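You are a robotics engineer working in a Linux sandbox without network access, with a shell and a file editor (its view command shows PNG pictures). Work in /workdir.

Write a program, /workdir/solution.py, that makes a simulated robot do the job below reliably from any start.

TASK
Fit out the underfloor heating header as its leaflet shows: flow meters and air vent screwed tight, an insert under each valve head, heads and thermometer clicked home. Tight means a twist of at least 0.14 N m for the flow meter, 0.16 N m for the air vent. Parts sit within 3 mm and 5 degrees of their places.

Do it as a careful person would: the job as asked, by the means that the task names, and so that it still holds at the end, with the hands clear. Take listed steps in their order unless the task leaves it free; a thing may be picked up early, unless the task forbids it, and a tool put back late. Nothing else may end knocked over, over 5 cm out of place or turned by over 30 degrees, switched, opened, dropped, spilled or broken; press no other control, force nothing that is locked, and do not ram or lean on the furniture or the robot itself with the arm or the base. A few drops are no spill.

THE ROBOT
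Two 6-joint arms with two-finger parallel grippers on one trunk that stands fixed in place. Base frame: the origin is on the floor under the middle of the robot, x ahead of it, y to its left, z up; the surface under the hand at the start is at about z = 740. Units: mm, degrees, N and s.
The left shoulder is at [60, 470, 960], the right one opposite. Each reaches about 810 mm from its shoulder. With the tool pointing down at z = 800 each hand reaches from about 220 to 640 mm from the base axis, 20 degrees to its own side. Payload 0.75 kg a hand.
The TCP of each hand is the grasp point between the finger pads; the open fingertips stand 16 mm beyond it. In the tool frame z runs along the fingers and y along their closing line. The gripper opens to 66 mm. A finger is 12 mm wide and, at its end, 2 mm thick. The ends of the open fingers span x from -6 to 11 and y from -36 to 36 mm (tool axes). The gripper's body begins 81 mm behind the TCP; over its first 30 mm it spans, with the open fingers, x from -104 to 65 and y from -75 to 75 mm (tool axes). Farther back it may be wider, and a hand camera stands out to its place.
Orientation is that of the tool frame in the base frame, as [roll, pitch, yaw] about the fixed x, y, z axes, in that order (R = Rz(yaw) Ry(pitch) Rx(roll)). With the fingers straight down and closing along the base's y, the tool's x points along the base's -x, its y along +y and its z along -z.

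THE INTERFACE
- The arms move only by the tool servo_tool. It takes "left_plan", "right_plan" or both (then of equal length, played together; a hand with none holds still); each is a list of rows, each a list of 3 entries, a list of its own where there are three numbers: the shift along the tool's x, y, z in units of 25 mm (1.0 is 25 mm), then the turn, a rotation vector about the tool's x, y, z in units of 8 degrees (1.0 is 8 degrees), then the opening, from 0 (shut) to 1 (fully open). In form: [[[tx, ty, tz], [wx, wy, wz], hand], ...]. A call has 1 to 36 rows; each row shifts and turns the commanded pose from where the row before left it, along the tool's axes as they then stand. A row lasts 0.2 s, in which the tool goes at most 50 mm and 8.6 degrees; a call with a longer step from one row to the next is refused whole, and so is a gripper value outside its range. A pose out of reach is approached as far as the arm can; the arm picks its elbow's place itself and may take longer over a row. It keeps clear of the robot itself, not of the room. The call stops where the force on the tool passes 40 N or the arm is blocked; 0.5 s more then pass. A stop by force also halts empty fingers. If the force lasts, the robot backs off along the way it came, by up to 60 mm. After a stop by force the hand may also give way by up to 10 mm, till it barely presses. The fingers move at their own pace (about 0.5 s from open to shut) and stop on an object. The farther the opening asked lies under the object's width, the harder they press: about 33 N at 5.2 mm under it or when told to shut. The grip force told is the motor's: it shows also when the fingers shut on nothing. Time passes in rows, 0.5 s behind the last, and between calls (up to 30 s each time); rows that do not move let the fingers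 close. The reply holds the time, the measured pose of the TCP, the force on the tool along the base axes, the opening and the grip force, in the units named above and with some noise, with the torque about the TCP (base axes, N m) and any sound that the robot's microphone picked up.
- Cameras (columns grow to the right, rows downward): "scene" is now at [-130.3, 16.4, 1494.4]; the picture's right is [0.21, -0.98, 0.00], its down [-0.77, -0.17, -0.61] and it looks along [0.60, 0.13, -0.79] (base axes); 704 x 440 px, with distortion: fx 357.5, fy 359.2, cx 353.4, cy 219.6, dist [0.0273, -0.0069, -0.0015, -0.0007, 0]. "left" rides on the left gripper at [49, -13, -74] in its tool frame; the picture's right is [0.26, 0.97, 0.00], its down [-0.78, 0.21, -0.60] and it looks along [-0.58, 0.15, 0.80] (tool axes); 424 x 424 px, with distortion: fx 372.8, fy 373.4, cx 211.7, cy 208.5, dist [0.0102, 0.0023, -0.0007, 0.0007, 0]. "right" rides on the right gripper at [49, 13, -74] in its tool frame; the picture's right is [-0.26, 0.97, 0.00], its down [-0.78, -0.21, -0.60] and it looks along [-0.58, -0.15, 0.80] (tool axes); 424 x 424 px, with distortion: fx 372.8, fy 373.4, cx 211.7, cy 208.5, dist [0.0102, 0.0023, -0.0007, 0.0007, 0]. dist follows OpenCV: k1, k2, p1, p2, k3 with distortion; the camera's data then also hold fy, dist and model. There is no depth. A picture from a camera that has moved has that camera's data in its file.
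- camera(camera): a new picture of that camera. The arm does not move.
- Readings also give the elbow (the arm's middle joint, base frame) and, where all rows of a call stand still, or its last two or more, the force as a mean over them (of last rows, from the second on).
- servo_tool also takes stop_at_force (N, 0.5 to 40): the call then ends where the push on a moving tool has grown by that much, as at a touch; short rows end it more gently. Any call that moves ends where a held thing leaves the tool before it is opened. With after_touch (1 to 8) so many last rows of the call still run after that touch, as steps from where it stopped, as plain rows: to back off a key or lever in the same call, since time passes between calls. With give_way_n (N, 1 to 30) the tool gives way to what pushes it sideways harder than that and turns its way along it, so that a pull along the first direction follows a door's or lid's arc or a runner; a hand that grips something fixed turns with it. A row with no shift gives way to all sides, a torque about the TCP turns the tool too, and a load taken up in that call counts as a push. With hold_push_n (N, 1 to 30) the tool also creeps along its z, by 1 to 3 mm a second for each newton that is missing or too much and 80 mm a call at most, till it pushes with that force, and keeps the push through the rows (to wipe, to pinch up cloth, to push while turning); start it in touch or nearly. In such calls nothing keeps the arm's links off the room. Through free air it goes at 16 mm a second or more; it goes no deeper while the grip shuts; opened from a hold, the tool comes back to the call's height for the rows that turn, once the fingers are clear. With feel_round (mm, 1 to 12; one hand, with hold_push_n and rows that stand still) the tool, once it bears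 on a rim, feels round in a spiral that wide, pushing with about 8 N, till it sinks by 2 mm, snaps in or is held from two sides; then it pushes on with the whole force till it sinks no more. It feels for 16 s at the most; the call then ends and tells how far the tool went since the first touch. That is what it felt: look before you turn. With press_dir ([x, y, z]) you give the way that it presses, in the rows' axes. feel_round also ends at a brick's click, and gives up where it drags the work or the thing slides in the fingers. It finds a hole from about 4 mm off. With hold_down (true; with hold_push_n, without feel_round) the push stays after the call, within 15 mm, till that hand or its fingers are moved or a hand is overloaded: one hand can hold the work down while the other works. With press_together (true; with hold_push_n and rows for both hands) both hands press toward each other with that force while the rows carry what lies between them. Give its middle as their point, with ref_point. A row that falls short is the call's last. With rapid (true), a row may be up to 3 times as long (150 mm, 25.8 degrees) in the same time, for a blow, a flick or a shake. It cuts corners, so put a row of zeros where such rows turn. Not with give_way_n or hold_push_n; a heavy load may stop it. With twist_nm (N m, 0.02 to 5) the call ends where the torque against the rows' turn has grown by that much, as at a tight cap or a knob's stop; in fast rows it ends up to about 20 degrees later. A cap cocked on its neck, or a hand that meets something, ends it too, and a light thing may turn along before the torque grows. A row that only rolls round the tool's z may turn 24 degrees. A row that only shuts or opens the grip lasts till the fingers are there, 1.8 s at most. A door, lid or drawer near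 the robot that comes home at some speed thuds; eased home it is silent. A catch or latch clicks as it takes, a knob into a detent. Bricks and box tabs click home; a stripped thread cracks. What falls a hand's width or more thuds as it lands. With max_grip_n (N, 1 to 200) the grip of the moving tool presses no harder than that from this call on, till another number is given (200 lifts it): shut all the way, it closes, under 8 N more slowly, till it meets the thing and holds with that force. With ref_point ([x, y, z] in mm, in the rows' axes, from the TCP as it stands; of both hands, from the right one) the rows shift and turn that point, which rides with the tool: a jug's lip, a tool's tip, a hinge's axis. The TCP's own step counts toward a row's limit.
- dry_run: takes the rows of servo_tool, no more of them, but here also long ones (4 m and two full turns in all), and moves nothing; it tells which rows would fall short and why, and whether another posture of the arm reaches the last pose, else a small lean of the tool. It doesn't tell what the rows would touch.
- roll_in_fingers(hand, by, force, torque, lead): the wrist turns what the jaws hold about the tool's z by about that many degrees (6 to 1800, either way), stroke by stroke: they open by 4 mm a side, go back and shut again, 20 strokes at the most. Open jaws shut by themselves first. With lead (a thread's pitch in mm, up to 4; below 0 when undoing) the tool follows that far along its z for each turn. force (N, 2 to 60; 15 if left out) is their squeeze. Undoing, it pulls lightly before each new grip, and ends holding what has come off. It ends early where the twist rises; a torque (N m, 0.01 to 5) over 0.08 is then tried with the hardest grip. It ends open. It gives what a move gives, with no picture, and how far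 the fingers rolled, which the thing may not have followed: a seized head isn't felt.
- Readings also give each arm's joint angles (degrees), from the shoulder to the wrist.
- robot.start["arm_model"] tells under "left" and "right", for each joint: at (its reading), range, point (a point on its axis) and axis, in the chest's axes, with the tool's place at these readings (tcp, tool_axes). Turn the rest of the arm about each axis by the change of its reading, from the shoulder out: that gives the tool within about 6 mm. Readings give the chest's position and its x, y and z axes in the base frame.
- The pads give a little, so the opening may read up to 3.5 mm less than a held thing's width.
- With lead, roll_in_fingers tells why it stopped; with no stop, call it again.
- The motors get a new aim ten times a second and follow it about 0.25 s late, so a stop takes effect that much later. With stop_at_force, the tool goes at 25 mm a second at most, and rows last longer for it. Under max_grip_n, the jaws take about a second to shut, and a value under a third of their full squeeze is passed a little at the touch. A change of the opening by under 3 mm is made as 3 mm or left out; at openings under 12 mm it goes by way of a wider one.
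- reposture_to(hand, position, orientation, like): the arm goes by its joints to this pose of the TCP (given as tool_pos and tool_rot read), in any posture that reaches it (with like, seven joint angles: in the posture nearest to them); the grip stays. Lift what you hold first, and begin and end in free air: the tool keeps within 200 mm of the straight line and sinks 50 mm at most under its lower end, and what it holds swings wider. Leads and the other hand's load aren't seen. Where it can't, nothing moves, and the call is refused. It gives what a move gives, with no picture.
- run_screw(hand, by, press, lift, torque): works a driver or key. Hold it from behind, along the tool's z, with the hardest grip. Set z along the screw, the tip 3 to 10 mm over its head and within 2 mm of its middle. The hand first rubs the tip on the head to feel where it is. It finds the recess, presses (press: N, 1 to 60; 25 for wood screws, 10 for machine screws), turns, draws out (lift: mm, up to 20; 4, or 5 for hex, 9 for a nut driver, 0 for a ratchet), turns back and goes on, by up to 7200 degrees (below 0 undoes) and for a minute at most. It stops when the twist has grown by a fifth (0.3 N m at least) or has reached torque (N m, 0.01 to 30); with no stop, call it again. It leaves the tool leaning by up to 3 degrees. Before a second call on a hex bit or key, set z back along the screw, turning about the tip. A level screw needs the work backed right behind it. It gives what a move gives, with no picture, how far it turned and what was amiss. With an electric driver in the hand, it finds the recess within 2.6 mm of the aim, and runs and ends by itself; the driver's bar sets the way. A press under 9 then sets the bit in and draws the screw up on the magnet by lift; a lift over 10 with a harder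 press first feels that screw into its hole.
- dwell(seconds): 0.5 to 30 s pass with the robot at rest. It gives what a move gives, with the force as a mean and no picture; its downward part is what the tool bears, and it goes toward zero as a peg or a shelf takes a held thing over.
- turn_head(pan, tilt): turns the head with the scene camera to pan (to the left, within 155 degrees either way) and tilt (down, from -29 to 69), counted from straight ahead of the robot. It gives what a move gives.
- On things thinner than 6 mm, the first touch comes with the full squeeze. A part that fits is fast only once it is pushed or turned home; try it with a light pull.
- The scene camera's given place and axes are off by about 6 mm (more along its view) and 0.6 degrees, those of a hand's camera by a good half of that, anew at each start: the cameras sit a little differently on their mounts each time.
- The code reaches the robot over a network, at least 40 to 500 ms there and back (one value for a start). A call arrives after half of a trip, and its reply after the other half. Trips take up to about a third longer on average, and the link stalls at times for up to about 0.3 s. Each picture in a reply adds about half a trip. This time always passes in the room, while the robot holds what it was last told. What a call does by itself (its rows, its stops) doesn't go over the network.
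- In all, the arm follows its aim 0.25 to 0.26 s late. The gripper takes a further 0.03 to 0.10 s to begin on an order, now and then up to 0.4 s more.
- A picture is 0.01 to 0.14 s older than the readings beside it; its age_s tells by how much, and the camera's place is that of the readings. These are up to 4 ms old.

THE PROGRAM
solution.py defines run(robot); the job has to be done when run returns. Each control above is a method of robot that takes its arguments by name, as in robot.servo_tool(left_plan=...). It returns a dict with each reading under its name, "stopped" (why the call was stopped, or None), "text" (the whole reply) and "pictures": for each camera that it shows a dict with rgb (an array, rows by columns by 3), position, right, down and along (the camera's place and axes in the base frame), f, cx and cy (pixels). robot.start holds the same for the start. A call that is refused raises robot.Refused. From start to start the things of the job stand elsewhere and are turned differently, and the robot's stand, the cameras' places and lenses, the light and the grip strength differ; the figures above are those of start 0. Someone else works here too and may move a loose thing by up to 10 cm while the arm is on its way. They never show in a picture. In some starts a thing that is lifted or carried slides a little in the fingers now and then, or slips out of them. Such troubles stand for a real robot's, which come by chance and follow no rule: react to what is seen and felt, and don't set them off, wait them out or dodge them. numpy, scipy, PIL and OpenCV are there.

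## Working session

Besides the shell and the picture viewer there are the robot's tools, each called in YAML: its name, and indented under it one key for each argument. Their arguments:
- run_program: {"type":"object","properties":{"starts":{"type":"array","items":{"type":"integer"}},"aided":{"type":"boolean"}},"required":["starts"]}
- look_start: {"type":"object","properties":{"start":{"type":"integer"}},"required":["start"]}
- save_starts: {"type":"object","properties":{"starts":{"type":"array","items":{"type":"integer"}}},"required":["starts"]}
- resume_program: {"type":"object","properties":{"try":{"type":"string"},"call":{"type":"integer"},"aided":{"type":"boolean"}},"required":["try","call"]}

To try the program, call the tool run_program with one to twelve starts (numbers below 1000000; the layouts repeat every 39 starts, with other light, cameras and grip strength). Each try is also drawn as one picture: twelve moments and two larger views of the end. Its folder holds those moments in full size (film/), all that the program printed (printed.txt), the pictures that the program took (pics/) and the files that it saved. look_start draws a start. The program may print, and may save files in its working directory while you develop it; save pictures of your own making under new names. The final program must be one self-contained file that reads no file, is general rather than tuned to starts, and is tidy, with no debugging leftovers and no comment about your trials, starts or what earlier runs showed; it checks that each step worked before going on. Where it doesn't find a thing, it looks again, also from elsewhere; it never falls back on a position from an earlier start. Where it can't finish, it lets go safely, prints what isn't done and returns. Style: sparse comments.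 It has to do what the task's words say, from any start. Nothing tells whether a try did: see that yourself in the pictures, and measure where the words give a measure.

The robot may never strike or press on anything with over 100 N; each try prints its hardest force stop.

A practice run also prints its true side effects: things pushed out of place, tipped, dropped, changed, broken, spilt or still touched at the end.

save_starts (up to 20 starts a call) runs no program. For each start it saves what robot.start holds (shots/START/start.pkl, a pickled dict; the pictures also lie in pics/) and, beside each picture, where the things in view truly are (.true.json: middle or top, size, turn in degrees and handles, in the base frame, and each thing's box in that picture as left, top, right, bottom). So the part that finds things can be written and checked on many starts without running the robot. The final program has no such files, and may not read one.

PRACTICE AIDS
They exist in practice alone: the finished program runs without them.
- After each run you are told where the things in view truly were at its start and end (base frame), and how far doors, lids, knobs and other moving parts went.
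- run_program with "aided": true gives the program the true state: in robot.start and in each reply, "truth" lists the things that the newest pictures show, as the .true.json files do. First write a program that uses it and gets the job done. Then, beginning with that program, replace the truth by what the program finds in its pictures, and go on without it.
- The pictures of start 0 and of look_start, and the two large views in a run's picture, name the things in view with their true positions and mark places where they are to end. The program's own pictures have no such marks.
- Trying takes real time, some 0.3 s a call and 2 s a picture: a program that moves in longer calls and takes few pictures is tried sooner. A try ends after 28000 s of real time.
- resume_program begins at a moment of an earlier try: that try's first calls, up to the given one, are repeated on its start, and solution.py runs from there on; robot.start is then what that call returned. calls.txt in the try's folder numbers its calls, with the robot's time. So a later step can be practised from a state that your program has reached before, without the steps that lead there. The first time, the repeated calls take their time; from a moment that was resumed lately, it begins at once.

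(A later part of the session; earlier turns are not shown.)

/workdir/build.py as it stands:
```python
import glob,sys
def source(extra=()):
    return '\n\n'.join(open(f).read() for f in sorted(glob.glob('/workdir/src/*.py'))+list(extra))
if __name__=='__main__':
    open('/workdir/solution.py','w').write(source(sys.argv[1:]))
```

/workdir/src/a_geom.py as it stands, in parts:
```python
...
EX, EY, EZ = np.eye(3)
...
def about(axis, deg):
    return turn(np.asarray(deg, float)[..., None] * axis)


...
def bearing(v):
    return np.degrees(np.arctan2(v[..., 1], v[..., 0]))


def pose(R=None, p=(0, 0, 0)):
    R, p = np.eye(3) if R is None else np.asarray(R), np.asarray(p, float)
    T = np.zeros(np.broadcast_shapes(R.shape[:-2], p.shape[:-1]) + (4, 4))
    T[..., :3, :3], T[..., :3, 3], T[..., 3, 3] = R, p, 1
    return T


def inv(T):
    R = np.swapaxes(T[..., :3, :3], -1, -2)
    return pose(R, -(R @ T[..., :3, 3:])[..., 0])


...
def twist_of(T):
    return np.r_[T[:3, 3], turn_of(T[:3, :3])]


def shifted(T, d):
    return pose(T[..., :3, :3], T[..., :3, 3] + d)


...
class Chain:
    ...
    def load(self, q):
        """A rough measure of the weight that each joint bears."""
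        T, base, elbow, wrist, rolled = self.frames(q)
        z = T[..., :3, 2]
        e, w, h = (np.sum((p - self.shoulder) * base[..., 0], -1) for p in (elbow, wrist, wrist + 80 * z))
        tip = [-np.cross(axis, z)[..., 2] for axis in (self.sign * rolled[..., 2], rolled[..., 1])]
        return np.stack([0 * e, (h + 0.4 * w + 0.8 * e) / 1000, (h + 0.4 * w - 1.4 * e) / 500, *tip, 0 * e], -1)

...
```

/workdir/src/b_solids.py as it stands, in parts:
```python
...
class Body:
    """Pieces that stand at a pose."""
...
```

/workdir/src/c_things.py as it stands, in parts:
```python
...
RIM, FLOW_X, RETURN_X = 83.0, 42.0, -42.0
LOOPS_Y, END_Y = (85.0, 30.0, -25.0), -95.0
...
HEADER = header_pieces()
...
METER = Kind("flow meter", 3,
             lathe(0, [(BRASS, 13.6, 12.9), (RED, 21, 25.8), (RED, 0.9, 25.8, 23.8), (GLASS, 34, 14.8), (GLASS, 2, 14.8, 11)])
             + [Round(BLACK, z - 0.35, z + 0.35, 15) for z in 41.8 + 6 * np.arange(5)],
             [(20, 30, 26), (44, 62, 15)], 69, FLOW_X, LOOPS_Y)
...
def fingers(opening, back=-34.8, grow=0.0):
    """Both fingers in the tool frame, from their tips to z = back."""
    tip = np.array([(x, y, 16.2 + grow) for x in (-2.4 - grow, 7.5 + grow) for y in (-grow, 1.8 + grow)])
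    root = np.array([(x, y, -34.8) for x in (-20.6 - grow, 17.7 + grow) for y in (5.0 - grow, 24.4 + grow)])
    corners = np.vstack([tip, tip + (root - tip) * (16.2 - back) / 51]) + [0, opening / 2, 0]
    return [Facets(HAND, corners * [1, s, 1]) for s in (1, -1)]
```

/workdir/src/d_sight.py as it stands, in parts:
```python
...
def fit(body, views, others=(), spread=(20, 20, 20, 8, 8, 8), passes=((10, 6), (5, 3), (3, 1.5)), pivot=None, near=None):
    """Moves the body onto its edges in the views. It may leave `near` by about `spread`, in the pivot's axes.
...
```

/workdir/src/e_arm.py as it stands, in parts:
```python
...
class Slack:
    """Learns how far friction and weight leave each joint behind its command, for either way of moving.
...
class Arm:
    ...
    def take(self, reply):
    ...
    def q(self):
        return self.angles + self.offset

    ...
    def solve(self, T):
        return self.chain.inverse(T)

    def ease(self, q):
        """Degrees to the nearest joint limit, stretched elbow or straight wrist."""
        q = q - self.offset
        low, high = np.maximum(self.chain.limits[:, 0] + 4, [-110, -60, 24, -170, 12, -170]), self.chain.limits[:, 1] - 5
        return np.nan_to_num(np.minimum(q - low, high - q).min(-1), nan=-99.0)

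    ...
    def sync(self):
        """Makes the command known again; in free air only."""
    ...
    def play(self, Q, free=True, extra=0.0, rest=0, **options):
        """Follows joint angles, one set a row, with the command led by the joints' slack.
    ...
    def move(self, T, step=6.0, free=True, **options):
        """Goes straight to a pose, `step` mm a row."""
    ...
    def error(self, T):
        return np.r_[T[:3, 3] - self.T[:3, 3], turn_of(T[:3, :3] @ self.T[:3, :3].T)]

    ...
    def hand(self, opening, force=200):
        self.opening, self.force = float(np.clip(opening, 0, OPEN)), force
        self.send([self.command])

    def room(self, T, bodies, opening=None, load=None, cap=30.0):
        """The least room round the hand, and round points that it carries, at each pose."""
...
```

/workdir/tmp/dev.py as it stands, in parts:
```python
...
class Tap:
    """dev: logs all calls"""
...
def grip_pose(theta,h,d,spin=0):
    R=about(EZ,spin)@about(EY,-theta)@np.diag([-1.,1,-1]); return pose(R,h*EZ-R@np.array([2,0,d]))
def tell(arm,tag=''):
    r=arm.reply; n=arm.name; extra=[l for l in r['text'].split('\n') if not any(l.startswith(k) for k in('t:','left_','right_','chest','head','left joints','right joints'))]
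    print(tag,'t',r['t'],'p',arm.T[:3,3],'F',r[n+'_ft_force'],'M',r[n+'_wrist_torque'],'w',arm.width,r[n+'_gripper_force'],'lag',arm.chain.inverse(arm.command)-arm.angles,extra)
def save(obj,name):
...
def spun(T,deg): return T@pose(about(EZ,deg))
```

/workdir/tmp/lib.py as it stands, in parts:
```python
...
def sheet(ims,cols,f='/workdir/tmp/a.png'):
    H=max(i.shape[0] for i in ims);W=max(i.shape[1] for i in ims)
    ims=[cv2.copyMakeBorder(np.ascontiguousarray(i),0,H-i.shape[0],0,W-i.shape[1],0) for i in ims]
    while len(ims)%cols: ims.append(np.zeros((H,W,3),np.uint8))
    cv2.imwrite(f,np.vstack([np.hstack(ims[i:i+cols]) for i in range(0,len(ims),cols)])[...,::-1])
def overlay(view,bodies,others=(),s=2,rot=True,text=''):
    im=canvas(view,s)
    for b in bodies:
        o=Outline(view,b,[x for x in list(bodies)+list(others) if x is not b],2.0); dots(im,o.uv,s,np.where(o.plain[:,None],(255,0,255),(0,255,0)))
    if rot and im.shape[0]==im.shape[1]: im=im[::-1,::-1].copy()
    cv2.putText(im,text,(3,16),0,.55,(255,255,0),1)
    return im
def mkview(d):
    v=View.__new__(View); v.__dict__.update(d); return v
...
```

run_program:
  starts: [0]
  aided: true

```text
start 0: the program ran to its end; ended at 168 s after 89 calls; force stops 9, the hardest at 68 N; side effects: ufh meter0 is still touched; picture: runs/012_start0/film.png
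truly, at the start (base frame, mm): valve insert middle [618.0, 460.0, 758.0], turned -131.0 degrees; valve insert middle [414.0, 86.0, 758.0], turned 119.0 degrees; valve insert middle [377.0, 31.0, 758.0], turned -17.0 degrees; flow meter middle [363.0, 222.0, 753.0], turned -13.0 degrees; valve head middle [462.0, -134.0, 760.0], turned 82.0 degrees; flow meter middle [368.0, 329.0, 753.0], turned -38.0 degrees; valve head middle [329.0, 136.0, 760.0], turned -174.0 degrees; flow meter middle [364.0, 422.0, 753.0], turned -91.0 degrees; valve head middle [338.0, -113.0, 760.0], turned 18.0 degrees; air vent middle [583.0, -107.0, 756.0], turned -100.0 degrees; thermometer middle [373.0, -292.0, 755.0], turned 123.0 degrees; drilled block middle [477.0, 338.0, 750.0], turned -90.0 degrees; drilled block middle [557.0, -186.0, 751.0], turned -90.0 degrees; leaflet middle [721.0, 70.0, 873.0], turned -90.0 degrees
truly, at the end (base frame, mm): valve insert middle [414.0, 86.0, 758.0], turned 119.0 degrees; valve insert middle [377.0, 31.0, 758.0], turned -17.0 degrees; flow meter middle [549.0, 45.0, 848.0], turned 72.0 degrees; valve head middle [462.0, -134.0, 760.0], turned 82.0 degrees; flow meter middle [368.0, 329.0, 753.0], turned -38.0 degrees; valve head middle [329.0, 136.0, 760.0], turned -174.0 degrees; flow meter middle [364.0, 422.0, 753.0], turned -91.0 degrees; valve head middle [338.0, -113.0, 760.0], turned 18.0 degrees; air vent middle [583.0, -107.0, 756.0], turned -100.0 degrees; thermometer middle [373.0, -292.0, 755.0], turned 123.0 degrees; leaflet middle [721.0, 70.0, 873.0], turned -90.0 degrees; drilled block middle [557.0, -186.0, 751.0], turned -90.0 degrees; drilled block middle [477.0, 338.0, 750.0], turned -90.0 degrees; red tray middle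 [462.0, -480.0, 752.0], turned -90.0 degrees
3, 0)
rel [ 2.39 -1.92 34.47 -0.86 -1.56 -0.37]
nudge [ 2.19 -1.94 34.46 -1.07 -1.62 -0.23]
nudge [ 2.35 -2.42 34.44 -1.49 -1.56 -0.19]
nudge [ 2.08 -2.37 34.62 -1.8  -1.44  0.12]
down -2 [ 3.38 -3.41 35.06 -3.53 -3.58  0.48] [-7.6, 6.2, 6.6] stopped in row 20 (left hand): the force on the tool passed its limit at 49 N (the readings are from after the stop); the commanded pose is now the measured one
down -5 [ 3.22 -3.57 35.11 -3.78 -3.38  1.  ] [-7.4, 5.3, 5.8] stopped in row 8 (left hand): the force on the tool passed its limit at 43 N (the readings are from after the stop); the commanded pose is now the measured one
down -9 [ 12.78 -15.61  36.37  -4.79  -5.05  -0.89] [-3.6, -0.6, 14.4] None
down -14 [ 13.39 -16.46  36.49  -4.94  -5.35  -0.91] [-5.9, 3.2, 16.6] None
down -19 [ 14.05 -17.27  36.41  -5.22  -5.56  -0.87] [-8.6, 6.8, 20.5] None
0.053429441336717946 slip [-0.67  0.   -0.66  0.06 -0.84  0.  ]
--- offset (0, 1.3)
rel [ 5.95 -4.97 37.69 -1.72 -2.28 -0.67]
nudge [ 4.59 -7.49 37.27 -1.76 -2.43 -1.57]
nudge [ 6.41 -6.99 37.51 -2.7  -2.56 -1.33]
nudge [ 7.35 -7.13 37.84 -2.07 -3.55 -2.65]
down -2 [ 12.   -17.17  36.18  -4.1   -5.96  -3.34] [-6.0, 2.2, 14.5] None
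down -5 [ 12.83 -17.99  36.13  -4.47  -6.17  -3.18] [-6.9, 6.0, 16.9] None
down -9 [ 13.69 -18.7   35.98  -4.46  -6.58  -3.27] [-7.4, 5.6, 16.2] None
down -14 [ 14.61 -19.71  35.78  -4.65  -7.04  -3.5 ] [-9.1, 4.7, 19.1] None
down -19 [ 15.54 -20.63  35.83  -5.06  -7.4   -3.43] [-11.4, 7.4, 23.0] None
0.024682200765552744 slip [-0.26  0.36 -0.33 -0.12 -0.42 -0.  ]
--- offset (0, 0)
rel [ 2.2  -7.07 35.94 -1.41 -1.66 -0.63]
nudge [ 2.48 -8.61 35.9  -1.96 -1.87 -0.9 ]
nudge [-5.85 -6.39 -1.62 -0.15  0.55 -1.22]
nudge [-5.73 -6.07 -1.71  0.27  0.33 -1.69]
down -2 [-5.58 -6.08 -1.77  0.22  0.17 -1.52] [-16.7, 0.5, 22.3] None
down -5 [-5.43 -6.03 -1.71  0.27  0.03 -1.48] [-16.0, -2.0, 22.8] None
down -9 [-5.29 -6.38 -1.71  0.05 -0.14 -1.46] [-22.1, 2.2, 26.9] None
down -14 [-5.91 -8.66 -1.24 -0.59 -0.21 -1.11] [2.1, -4.2, 1.3] stopped in row 3 (left hand): the force on the tool passed its limit at 40 N (the readings are from after the stop); the commanded pose is now the measured one
down -19 [ -1.38 -12.78   1.58  -1.16  -1.38  -2.2 ] [-11.5, 6.4, 10.0] None
0.0758455879682792 slip [ 0.2  -0.67 -0.12  0.15 -0.09  0.  ]
 t 167.2 p [536.16  42.04 864.54] F [-11.5, 6.4, 10.0] M [0.21, 0.06, 0.31] w 0.0 23.8 lag [-0.86  1.37 -0.43 -0.91  0.24  1.14] ['stops so far: 9, the hardest at 68 N']
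calls 76
```

```bash
cd /workdir && cut -c1-170 runs/012_start0/printed.txt | head -50; python3 - <<'E'
exec(open('tmp/lib.py').read())
log,views=pickle.load(open('runs/012_start0/log.pkl','rb'))
sheet([overlay(mkview(v[1]),[],s=1,text=v[0]) for v in views],5)
E
```

```text
q [33.09 53.12 76.31 13.29 90.77 15.39] -13.7952525971398
{'name': 'flow meter', 'centre': [363.0, 222.0, 753.0], 'size': [26.0, 26.0, 72.0], 'yaw': -13.0, 'tilt': 90, 'foot_top_z': [740.0, 766.0]}
0.4188507019606442 [363.1  222.8  756.04] [ 0.97 -0.23 -0.01]
0.41265862956420996 [363.08 222.8  756.19] [ 0.97 -0.23 -0.01]
[ -7.53   4.24 -12.85   1.42   1.9    0.27]
[-11.32   5.36 -11.58   1.12   2.08   0.09]
grip10 t 29.4 p [366.32 218.46 768.34] F [-0.2, 0.7, 1.8] M [-0.04, -0.5, 0.02] w 24.8 8.5 lag [0. 0. 0. 0. 0. 0.] ['stops so far: 1, the hardest at 68 N']
grip20 t 31.0 p [366.32 218.46 768.34] F [-0.9, 0.4, 1.3] M [-0.07, -0.48, 0.05] w 24.3 19.0 lag [0. 0. 0. 0. 0. 0.] ['stops so far: 1, the hardest at 68 N']
grip t 32.7 p [366.32 218.46 768.34] F [-0.7, -0.6, 0.8] M [-0.06, -0.5, 0.01] w 24.2 32.7 lag [0. 0. 0. 0. 0. 0.] ['stops so far: 1, the hardest at 68 N']
lifted t 37.1 p [370.34 215.49 857.8 ] F [5.4, -4.1, -8.1] M [-0.1, -0.48, -0.02] w 24.2 32.4 lag [ 0.01 -1.55 -0.01  0.17  0.16  0.25] ['stops so far: 1, the hardest at 
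0.4222567319071436
slip [ 1.03 -2.54 -0.26  0.34 -0.87  0.  ]
q [ 43.98  35.68  83.36 -37.34  15.19  44.6 ] [ 43.98  39.8   84.5  -53.17  11.45  60.85]
slip [ 0.6  -0.13  0.05 -0.14 -0.33 -0.  ]
over 20 0.41156139170988015 0.6427056949574974 hdr [ 0.93  0.11 -0.44  0.01 -0.02  0.04] rel [ 0.    0.45 20.46 -0.17  0.01  0.08]
slip [-0.3  -0.09 -0.03 -0.13  0.33  0.  ]
over 10 0.40637570055328076 0.4777223336549218 hdr [ 0.47  0.64  0.02  0.02 -0.06  0.06] rel [ 0.81  0.78 10.17 -0.11  0.48  0.35]
--- offset (0, 3)
rel [ 0.21  2.22 10.55  0.05 -0.07 -0.03]
nudge [ 0.72  2.78  6.92  0.16 -0.03 -0.16]
nudge [-0.26  3.52  5.05  0.22 -0.04 -0.19]
nudge [ 0.81  2.93  3.4   0.45 -0.69 -1.01]
down -2 [-1.81  3.1  -2.87  0.34  0.34 -0.73] [0.1, -1.7, 4.1] None
down -5 [-1.25  3.68 -4.74  0.4   0.33 -0.56] [-0.9, -1.0, 6.5] None
down -9 [-0.13  2.88 -4.8   0.12  0.07 -0.64] [-1.1, -1.4, 7.3] None
down -14 [ 1.22  2.1  -4.99 -0.11 -0.32 -0.77] [-3.3, 1.2, 9.4] None
down -19 [ 1.2   0.07 -6.83 -0.59 -0.5  -0.79] [-4.7, 1.5, 8.2] None
0.4402971400717749 slip [ 0.92  0.04  0.21  0.06 -0.02  0.  ]
--- offset (-2, 0)
rel [-5.08 -6.71 18.69 -0.52 -0.32 -0.9 ]
nudge [-4.5  -7.   14.87 -0.59 -0.7  -1.18]
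nudge [-5.91 -5.11  7.11 -0.39  0.01 -0.98]
nudge [ 6.98 16.93 -4.7   0.74  0.7   1.21]
down -2 [-1.09  6.15  0.58 -0.2   1.39  0.49] [-2.8, 3.8, -8.5] None
down -5 [ 2.15  6.61  2.15 -0.21  0.58  0.21] [0.8, 1.3, 5.0] None
down -9 [ 2.35  6.61  0.52 -0.21  0.48  0.18] [1.4, 1.2, 6.3] None
down -14 [ 3.17  6.42  0.21 -0.48  0.13  0.16] [-2.6, 3.3, 9.2] None
down -19 [ 5.35  7.18  0.12 -0.55 -0.28  0.08] [-5.6, 7.5, 13.4] None
0.11042445901109009 slip [-0.92  0.38 -1.32 -0.18 -2.19 -0.  ]
--- offset (0, -2)
rel [ 5.42  6.45 11.51  0.01  0.42  1.19]
nudge [ 6.15  6.16 11.42 -0.12 -0.09  0.62]
nudge [ 6.85  5.74 11.61 -0.82  0.16  0.99]
nudge [ 7.44  5.48 11.61 -1.09 -0.1   1.1 ]
down -2 [10.68  6.08 11.34 -1.95 -0.1   1.56] [3.1, -3.0, -0.8] stopped in row 4 (left hand): the force on the tool passed its limit at 40 N (the readings are from after 
down -5 [10.08  6.22  8.71 -0.79 -1.27  0.52] [-3.6, 9.5, 11.4] None
down -9 [10.85  6.28  8.5  -0.85 -1.45  0.49] [-5.9, 11.2, 15.2] None
down -14 [12.34  6.11  8.4  -1.17 -1.66  0.63] [-9.7, 16.7, 19.1] None
down -19 [12.77  6.33  1.22 -0.99 -1.7   0.45] [-7.2, 15.7, 15.0] None
0.07201239258629535 slip [-0.01 -0.07  0.07  0.02  0.35 -0.  ]
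```

View /workdir/tmp/a.png

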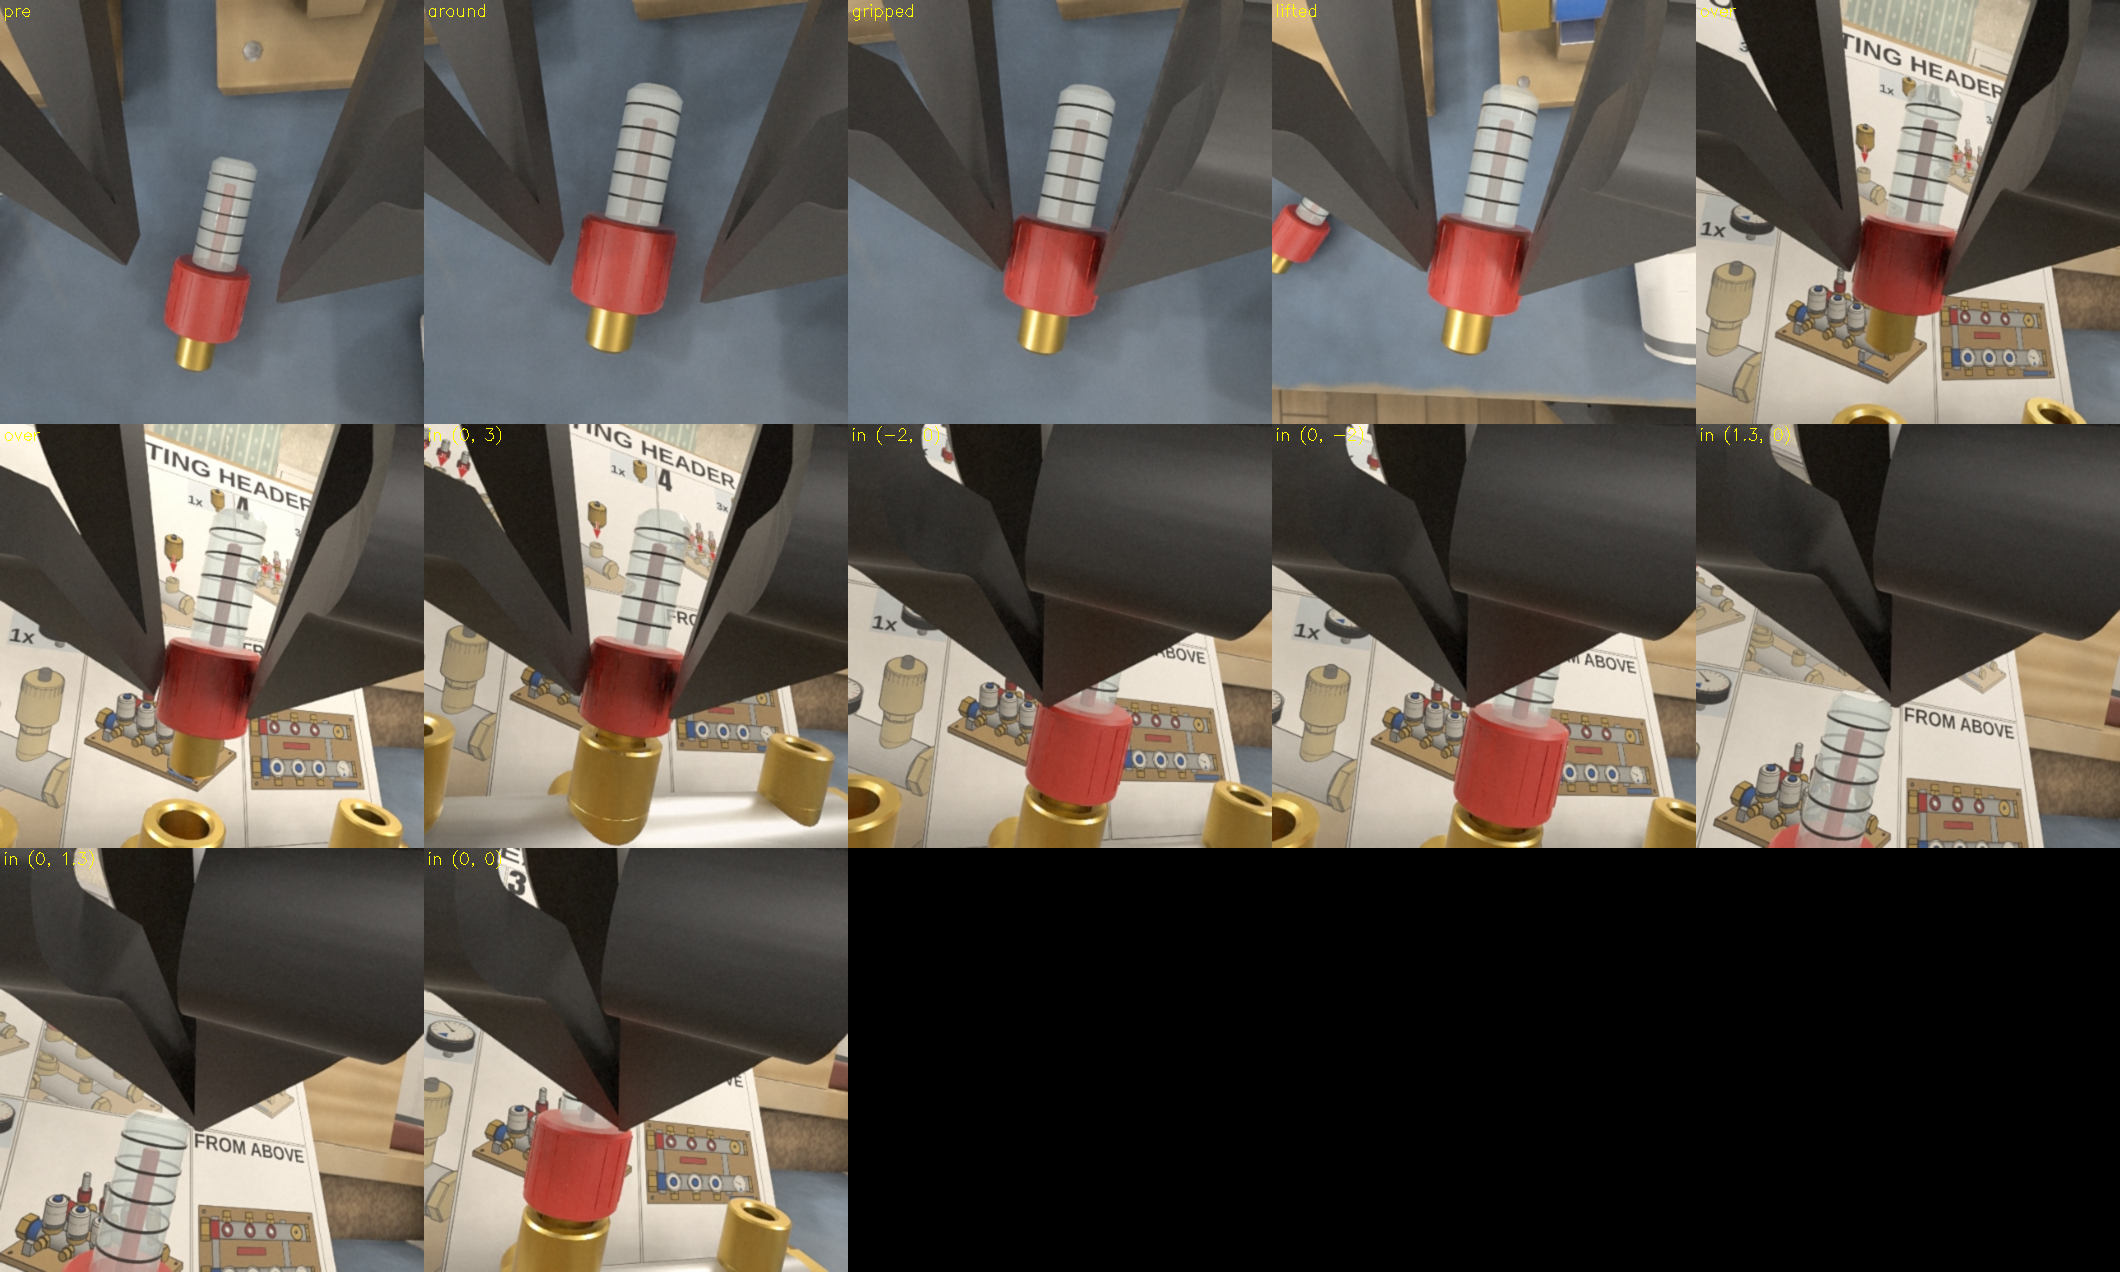

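```bash
cd /workdir
python3 - <<'E'
exec(open('tmp/lib.py').read())
log,views=pickle.load(open('runs/012_start0/log.pkl','rb'))
x,guess,_=pickle.load(open('runs/008_start0/log.pkl','rb')); H=pose(about(EZ,x[3]),guess+x[:3]); print(H[:3,3])
for i,(k,a,r) in enumerate(log):
    if k=='camera' or i>17 and i<45:
        t=[t for t in r.get('truth',[]) if t['name']=='flow meter' and t['centre'][2]>760]
        print(i,k,len(a.get('left_plan',[])),r.get('left_tool_pos'),r.get('left_grip_width'),r.get('left_ft_force'),[(u['centre'],u['yaw'],u['tilt'],u['foot_top_z']) for u in t],[l for l in r['text'].split('\n') if 'sound' in l or 'click' in l or 'heard' in l])
ims=[]
for tag,d,T,w,n in views[6:9]+views[11:12]:
    v=mkview(d); v.cover=[Body(fingers(w,-62,.5),T)]; hd=Body(HEADER,H); port=H@pose(None,[FLOW_X,LOOPS_Y[2],RIM]); part=Body(METER.pieces,shifted(port,[0,0,-9]))
    for k in range(2):
        a=fit(hd,[v],[part],(3,3,3,.3,.3,.3),((20,12),(10,6),(4,2.5),(3,1.5)),port)[0]; b=fit(part,[v],[hd],(3,3,3,2,2,.01),((20,12),(10,6),(4,2.5),(3,1.5)))[0]
    print(tag,a,b,twist_of(inv(H)@hd.T),twist_of(inv(hd.T@pose(None,[FLOW_X,LOOPS_Y[2],RIM]))@part.T)); ims.append(overlay(v,[hd,part],s=2))
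sheet(ims[:2],2)
E
```

```text
[509.23  69.79 737.37]
6 camera 0 None None None [] []
7 camera 0 None None None [] []
10 camera 0 None None None [] []
14 camera 0 None None None [] []
16 camera 0 None None None [([367.0, 216.0, 843.0], -111.0, 89, [827.0, 858.0])] []
18 servo_tool 33 [535.5, 50.2, 901.5] 24.2 [1.2, -2.8, 5.6] [([547.0, 44.0, 902.0], 159.0, 1, [866.0, 938.0])] []
19 servo_tool 5 [538.4, 52.0, 882.7] 24.2 [0.9, -2.7, 4.9] [([550.0, 46.0, 883.0], 159.0, 1, [847.0, 919.0])] []
20 camera 0 None None None [([550.0, 46.0, 883.0], 159.0, 1, [847.0, 919.0])] []
21 servo_tool 3 [539.2, 52.7, 873.1] 24.2 [1.9, -1.8, 4.8] [([550.0, 46.0, 873.0], 160.0, 1, [837.0, 909.0])] []
22 camera 0 None None None [([550.0, 46.0, 873.0], 160.0, 1, [837.0, 909.0])] []
23 servo_tool 5 [538.0, 53.7, 885.4] 24.2 [9.7, -11.7, -8.6] [([549.0, 47.0, 886.0], 159.0, 1, [849.0, 922.0])] []
24 servo_tool 5 [538.4, 54.1, 873.5] 24.2 [0.7, -2.8, 3.9] [([549.0, 48.0, 873.0], 159.0, 0, [837.0, 909.0])] []
25 servo_tool 1 [539.0, 54.6, 869.9] 24.2 [0.7, -0.8, 3.7] [([550.0, 48.0, 870.0], 159.0, 0, [834.0, 906.0])] []
26 servo_tool 1 [538.1, 55.3, 868.1] 24.2 [0.3, -1.7, 5.0] [([549.0, 49.0, 868.0], 159.0, 0, [832.0, 904.0])] []
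27 servo_tool 1 [538.9, 54.7, 866.4] 24.2 [0.9, -2.3, 4.4] [([550.0, 48.0, 866.0], 158.0, 1, [830.0, 902.0])] []
28 servo_tool 3 [536.9, 54.9, 860.2] 24.2 [0.1, -1.7, 4.1] [([548.0, 48.0, 860.0], 159.0, 1, [824.0, 896.0])] []
29 servo_tool 2 [537.5, 55.4, 858.4] 24.2 [-0.9, -1.0, 6.5] [([548.0, 49.0, 858.0], 159.0, 1, [822.0, 894.0])] []
30 servo_tool 2 [538.5, 54.8, 858.3] 24.2 [-1.1, -1.4, 7.3] [([549.0, 48.0, 858.0], 159.0, 1, [822.0, 894.0])] []
31 servo_tool 3 [539.7, 54.2, 858.1] 24.2 [-3.3, 1.2, 9.4] [([550.0, 47.0, 858.0], 159.0, 3, [821.0, 895.0])] []
32 servo_tool 3 [539.7, 52.5, 856.3] 24.3 [-4.7, 1.5, 8.2] [([550.0, 45.0, 856.0], 159.0, 2, [819.0, 892.0])] []
33 camera 0 None None None [([549.0, 45.0, 849.0], 155.0, 0, [813.0, 885.0])] []
34 servo_tool 12 [531.9, 47.5, 879.5] 0.0 [2.4, -3.3, 1.8] [([549.0, 45.0, 849.0], 155.0, 0, [813.0, 885.0])] []
35 servo_tool 4 [532.9, 45.8, 881.4] 0.0 [-2.2, -3.4, 3.8] [([549.0, 45.0, 849.0], 155.0, 0, [813.0, 885.0])] []
36 servo_tool 1 [533.4, 45.6, 877.6] 0.0 [-3.2, -5.8, 7.3] [([549.0, 45.0, 849.0], 155.0, 0, [813.0, 885.0])] []
37 servo_tool 1 [532.5, 47.3, 870.0] 0.0 [-5.5, -6.1, 7.2] [([549.0, 45.0, 849.0], 155.0, 0, [813.0, 885.0])] []
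38 servo_tool 1 [545.8, 68.0, 858.6] 0.0 [-5.1, 3.4, 4.7] [([549.0, 45.0, 849.0], 144.0, 0, [813.0, 885.0])] []
39 servo_tool 3 [538.0, 58.1, 863.6] 0.0 [-2.8, 3.8, -8.5] [([549.0, 45.0, 849.0], 146.0, 0, [813.0, 885.0])] []
40 servo_tool 3 [540.8, 58.6, 865.1] 0.0 [0.8, 1.3, 5.0] [([549.0, 45.0, 849.0], 146.0, 0, [813.0, 885.0])] []
41 servo_tool 2 [541.0, 58.6, 863.5] 0.0 [1.4, 1.2, 6.3] [([549.0, 45.0, 849.0], 146.0, 0, [813.0, 885.0])] []
42 servo_tool 3 [541.7, 58.6, 863.2] 0.0 [-2.6, 3.3, 9.2] [([549.0, 45.0, 849.0], 145.0, 0, [813.0, 885.0])] []
43 servo_tool 3 [543.7, 59.4, 863.1] 0.0 [-5.6, 7.5, 13.4] [([549.0, 45.0, 848.0], 137.0, 0, [812.0, 885.0])] []
44 camera 0 None None None [([549.0, 45.0, 848.0], 136.0, 0, [812.0, 885.0])] []
55 camera 0 None None None [([549.0, 45.0, 848.0], 69.0, 0, [812.0, 884.0])] []
66 camera 0 None None None [([549.0, 45.0, 848.0], 73.0, 0, [812.0, 884.0])] []
77 camera 0 None None None [([549.0, 45.0, 848.0], 58.0, 0, [812.0, 884.0])] []
88 camera 0 None None None [([549.0, 45.0, 848.0], 72.0, 0, [812.0, 884.0])] []
in (0, 3) 0.1759658661140528 0.5515960013864586 [ 2.36  0.53  0.4  -0.06 -0.    0.18] [ 0.01 -0.2  -6.98 -0.22 -0.63 -0.18]
in (-2, 0) 0.4445897020676797 0.6933985617483754 [ 1.01 -0.11 -0.59  0.01 -0.05  0.03] [ 0.49 -0.13 -7.91 -0.21 -1.01 -0.03]
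in (0, -2) 0.5098270740735816 0.6817079022430105 [ 1.4  -0.26 -0.95 -0.12 -0.04 -0.1 ] [-0.13  0.02 -7.77 -0.04 -1.33  0.1 ]
in (0, 0) 0.4820794472548358 0.637576245239876 [ 0.6   0.15 -0.3  -0.05 -0.15  0.19] [ 0.97 -0.56 -8.43 -0.53 -0.83 -0.19]
```

View /workdir/tmp/a.png

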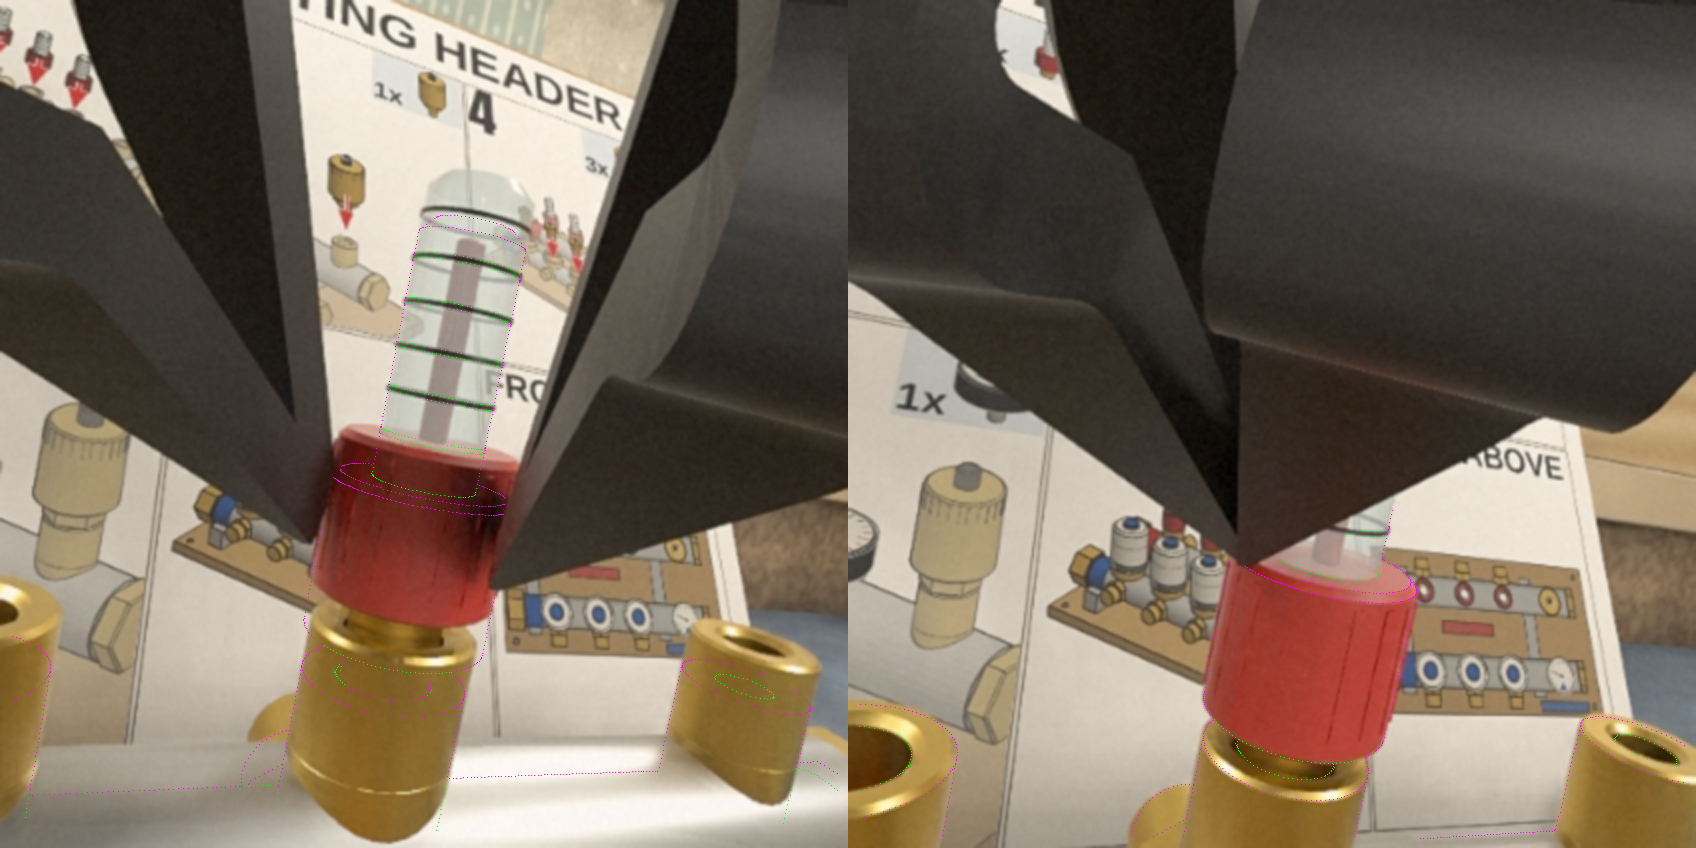

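```bash
cd /workdir && sed -n 20,32p runs/012_start0/calls.txt
cat > tmp/exp5.py <<'E'
def run(robot):
    robot=Tap(robot); views=[]
    try: go(robot,views)
    finally: pickle.dump((robot.log,views),open('log.pkl','wb'))
def go(robot,views):
    print(robot.start.keys())
    arms,header,world,part,held,port,spin=load('/workdir/runs/012_start0/state.pkl',robot); arm=arms[0]
    arm.take(robot.start); arm.command=arm.read; arm.synced=False; arm.slack=Slack(); arm.way=np.zeros(6)
    def look(tag):
        v=arm.look(); views.append((tag,v.__dict__|{'cover':[]},arm.T,arm.width,len(robot.log))); return v
    def truth():
        return [(t['centre'],t['yaw'],t['tilt']) for t in robot.log[-1][2].get('truth',[]) if t['name']=='flow meter' and t['centre'][2]>800]
    p=robot.camera(camera='left')['pictures']['left']; print({k:v for k,v in p.items() if k!='rgb'})
    arm.hand(50); tell(arm,'open'); arm.command=arm.read; arm.sync(); tell(arm,'synced')
    part.T=header.T@pose(None,[FLOW_X,LOOPS_Y[2],RIM-8]); b=bearing(part.T[:3,3]-arm.chain.shoulder); spins=b+np.arange(-90,91,3.)
    for th in range(20,60,5):
        T=spun(part.T,spins)@grip_pose(th,25,6); q=arm.solve(T); ok=arm.ease(q)>2; r=np.full(len(T),-9.); r[ok]=arm.room(T[ok],world,36); print(th,(spins-b)[ok&(r>1)],q[ok][:,4].min() if ok.any() else 0)
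    G=grip_pose(35,25,6); hi,lo=b+30,b-30
    at=lambda s:spun(part.T,s)@G
    arm.hand(38); arm.move(at(spin),3); arm.play(arm.solve(at(np.linspace(spin,hi,6)[1:])),rest=1); v=look('start')
    print(fit(part,[v],world,(2,2,3,.1,.1,.01))[0],twist_of(inv(header.T)@part.T))
    for k in range(26):
        force=10 if k<20 else 15 if k<23 else 20
        e=arm.error(at(hi)); arm.hand(0,force); e2=arm.error(at(hi)); g=arm.reply['left_gripper_force']
        arm.goal=arm.solve(at(hi)); ok=arm.play(arm.solve(at(np.linspace(hi,lo,13)[1:])),free=False,rest=2); r=arm.reply
        F,M=np.array(r['left_mean force']),np.array(r['left_wrist_torque']); Mz=(M+np.cross(arm.T[:3,3]-part.T[:3,3],F)/1000)
        print(k,'grip',g,arm.width,'err',e[:3],e2[:3],'end',arm.error(at(lo)),'F',F,'M',Mz,truth(),r['stopped'],[l for l in r['text'].split('\n') if not l.startswith(('t:','left','right','chest','head','truth'))])
        arm.hand(36); arm.play(arm.solve(at(np.linspace(lo,hi,9)[1:])),rest=1)
        if k%3==2:
            v=look(str(k)); print('   fit',fit(part,[v],world,(.5,.5,3,.1,.1,.01))[0],twist_of(inv(header.T)@part.T),truth())
    save((arms,header,world,part,held,port,spin),'state.pkl')
E
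python3 build.py tmp/dev.py tmp/exp5.py
```

```text
20 48.3 s servo_tool
21 48.7 s camera
22 50.5 s servo_tool
23 50.8 s camera
24 53.0 s servo_tool
25 54.9 s servo_tool
26 56.0 s servo_tool
27 57.1 s servo_tool
28 58.2 s servo_tool
29 59.6 s servo_tool
30 60.9 s servo_tool
31 62.3 s servo_tool
32 63.8 s servo_tool
```

resume_program:
  try: "012_start0"
  call: 33
  aided: true

```text
start 0: the program ran to its end; ended at 341 s after 119 calls; force stops 1, the hardest at 68 N; side effects: none; picture: runs/013_start0/film.png
truly, at the start (base frame, mm): valve insert middle [618.0, 460.0, 758.0], turned -131.0 degrees; valve insert middle [414.0, 86.0, 758.0], turned 119.0 degrees; valve insert middle [377.0, 31.0, 758.0], turned -17.0 degrees; flow meter middle [363.0, 222.0, 753.0], turned -13.0 degrees; valve head middle [462.0, -134.0, 760.0], turned 82.0 degrees; flow meter middle [368.0, 329.0, 753.0], turned -38.0 degrees; valve head middle [329.0, 136.0, 760.0], turned -174.0 degrees; flow meter middle [364.0, 422.0, 753.0], turned -91.0 degrees; valve head middle [338.0, -113.0, 760.0], turned 18.0 degrees; air vent middle [583.0, -107.0, 756.0], turned -100.0 degrees; thermometer middle [373.0, -292.0, 755.0], turned 123.0 degrees; drilled block middle [477.0, 338.0, 750.0], turned -90.0 degrees; drilled block middle [557.0, -186.0, 751.0], turned -90.0 degrees; leaflet middle [721.0, 70.0, 873.0], turned -90.0 degrees
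truly, at the end (base frame, mm): valve insert middle [414.0, 86.0, 758.0], turned 119.0 degrees; valve insert middle [377.0, 31.0, 758.0], turned -17.0 degrees; flow meter middle [549.0, 45.0, 844.0], turned 158.0 degrees; valve head middle [462.0, -134.0, 760.0], turned 82.0 degrees; flow meter middle [368.0, 329.0, 753.0], turned -38.0 degrees; valve head middle [329.0, 136.0, 760.0], turned -174.0 degrees; flow meter middle [364.0, 422.0, 753.0], turned -91.0 degrees; valve head middle [338.0, -113.0, 760.0], turned 18.0 degrees; air vent middle [583.0, -107.0, 756.0], turned -100.0 degrees; thermometer middle [373.0, -292.0, 755.0], turned 123.0 degrees; leaflet middle [721.0, 70.0, 873.0], turned -90.0 degrees; drilled block middle [557.0, -186.0, 751.0], turned -90.0 degrees; drilled block middle [477.0, 338.0, 750.0], turned -90.0 degrees; red tray middle [462.0, -480.0, 752.0], turned -90.0 degrees
] M [-0.52 -1.04  0.22] [([549.0, 45.0, 844.0], -146.0, 0)] None ['stops so far: 1, the hardest at 68 N']
17 grip 8.4 25.0 err [-0.64 -0.04 -0.2 ] [-1.52 -0.25 -0.78] end [-0.51  0.01 -0.39  0.57  0.18 -0.25] F [-15.61  10.09   1.69] M [-0.4  -0.88  0.31] [([549.0, 45.0, 844.0], 171.0, 0)] None ['stops so far: 1, the hardest at 68 N']
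   fit 0.5534396159456852 [ 42.03 -25.04  70.69   0.09  -0.04  -0.  ] [([549.0, 45.0, 844.0], 171.0, 0)]
18 grip 8.4 25.0 err [ 0.44 -0.2  -0.19] [ 0.03  0.03 -0.35] end [-0.39  0.29 -0.49  0.6   0.1   0.2 ] F [-17.86  11.33   1.42] M [-0.38 -0.98  0.3 ] [([549.0, 45.0, 844.0], 168.0, 0)] None ['stops so far: 1, the hardest at 68 N']
19 grip 8.9 25.0 err [-0.37 -0.38 -0.17] [-0.48 -0.17 -0.27] end [-0.27  0.8  -0.19  0.51  0.06 -0.19] F [-17.08  11.2    1.95] M [-0.42 -0.87  0.35] [([549.0, 45.0, 844.0], 168.0, 0)] None ['stops so far: 1, the hardest at 68 N']
20 grip 12.5 25.0 err [0.53 0.58 0.67] [-0.57  0.12  0.44] end [-0.54  0.24  0.31  0.14 -0.4   0.36] F [-18.83  13.17   1.5 ] M [-0.61 -0.93  0.4 ] [([549.0, 45.0, 844.0], 158.0, 0)] None ['stops so far: 1, the hardest at 68 N']
   fit 0.5490919334790704 [ 42.1  -25.12  70.44   0.1   -0.06  -0.  ] [([549.0, 45.0, 844.0], 158.0, 0)]
21 grip 12.7 25.0 err [-0.63  0.16 -0.29] [-0.83  0.26 -0.28] end [ 0.   -0.36 -0.43  0.36 -0.09 -0.13] F [-17.62  11.43   1.78] M [-0.39 -0.99  0.39] [([549.0, 45.0, 844.0], 158.0, 0)] None ['stops so far: 1, the hardest at 68 N']
22 grip 12.1 25.0 err [-0.01 -0.07  0.28] [-0.    0.03  0.4 ] end [ 0.03 -0.44 -0.22  0.15 -0.08 -0.27] F [-17.83  11.73   1.55] M [-0.45 -1.01  0.34] [([549.0, 45.0, 844.0], 158.0, 0)] None ['stops so far: 1, the hardest at 68 N']
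23 grip 17.5 24.6 err [ 0.09 -0.97 -0.73] [ 0.1  -0.17 -0.78] end [-0.41  1.18 -0.54  0.57  0.22 -0.5 ] F [-17.52  11.11   2.31] M [-0.42 -0.99  0.36] [([549.0, 45.0, 844.0], 158.0, 0)] None ['stops so far: 1, the hardest at 68 N']
   fit 0.5582405521383035 [ 42.24 -25.05  70.44   0.1   -0.06  -0.  ] [([549.0, 45.0, 844.0], 158.0, 0)]
24 grip 19.4 24.6 err [0.25 0.26 0.78] [ 0.05 -0.14  0.78] end [-0.55  0.43  0.06  0.22  0.03 -0.13] F [-17.74  11.16   0.84] M [-0.4  -0.98  0.44] [([549.0, 45.0, 844.0], 158.0, 0)] None ['stops so far: 1, the hardest at 68 N']
25 grip 18.0 24.6 err [-0.38 -0.11 -0.24] [-0.39  0.11 -0.71] end [-0.37  0.82 -1.34  0.41  0.09  0.16] F [-17.61  11.9    1.65] M [-0.39 -1.06  0.31] [([549.0, 45.0, 844.0], 158.0, 0)] None ['stops so far: 1, the hardest at 68 N']
```

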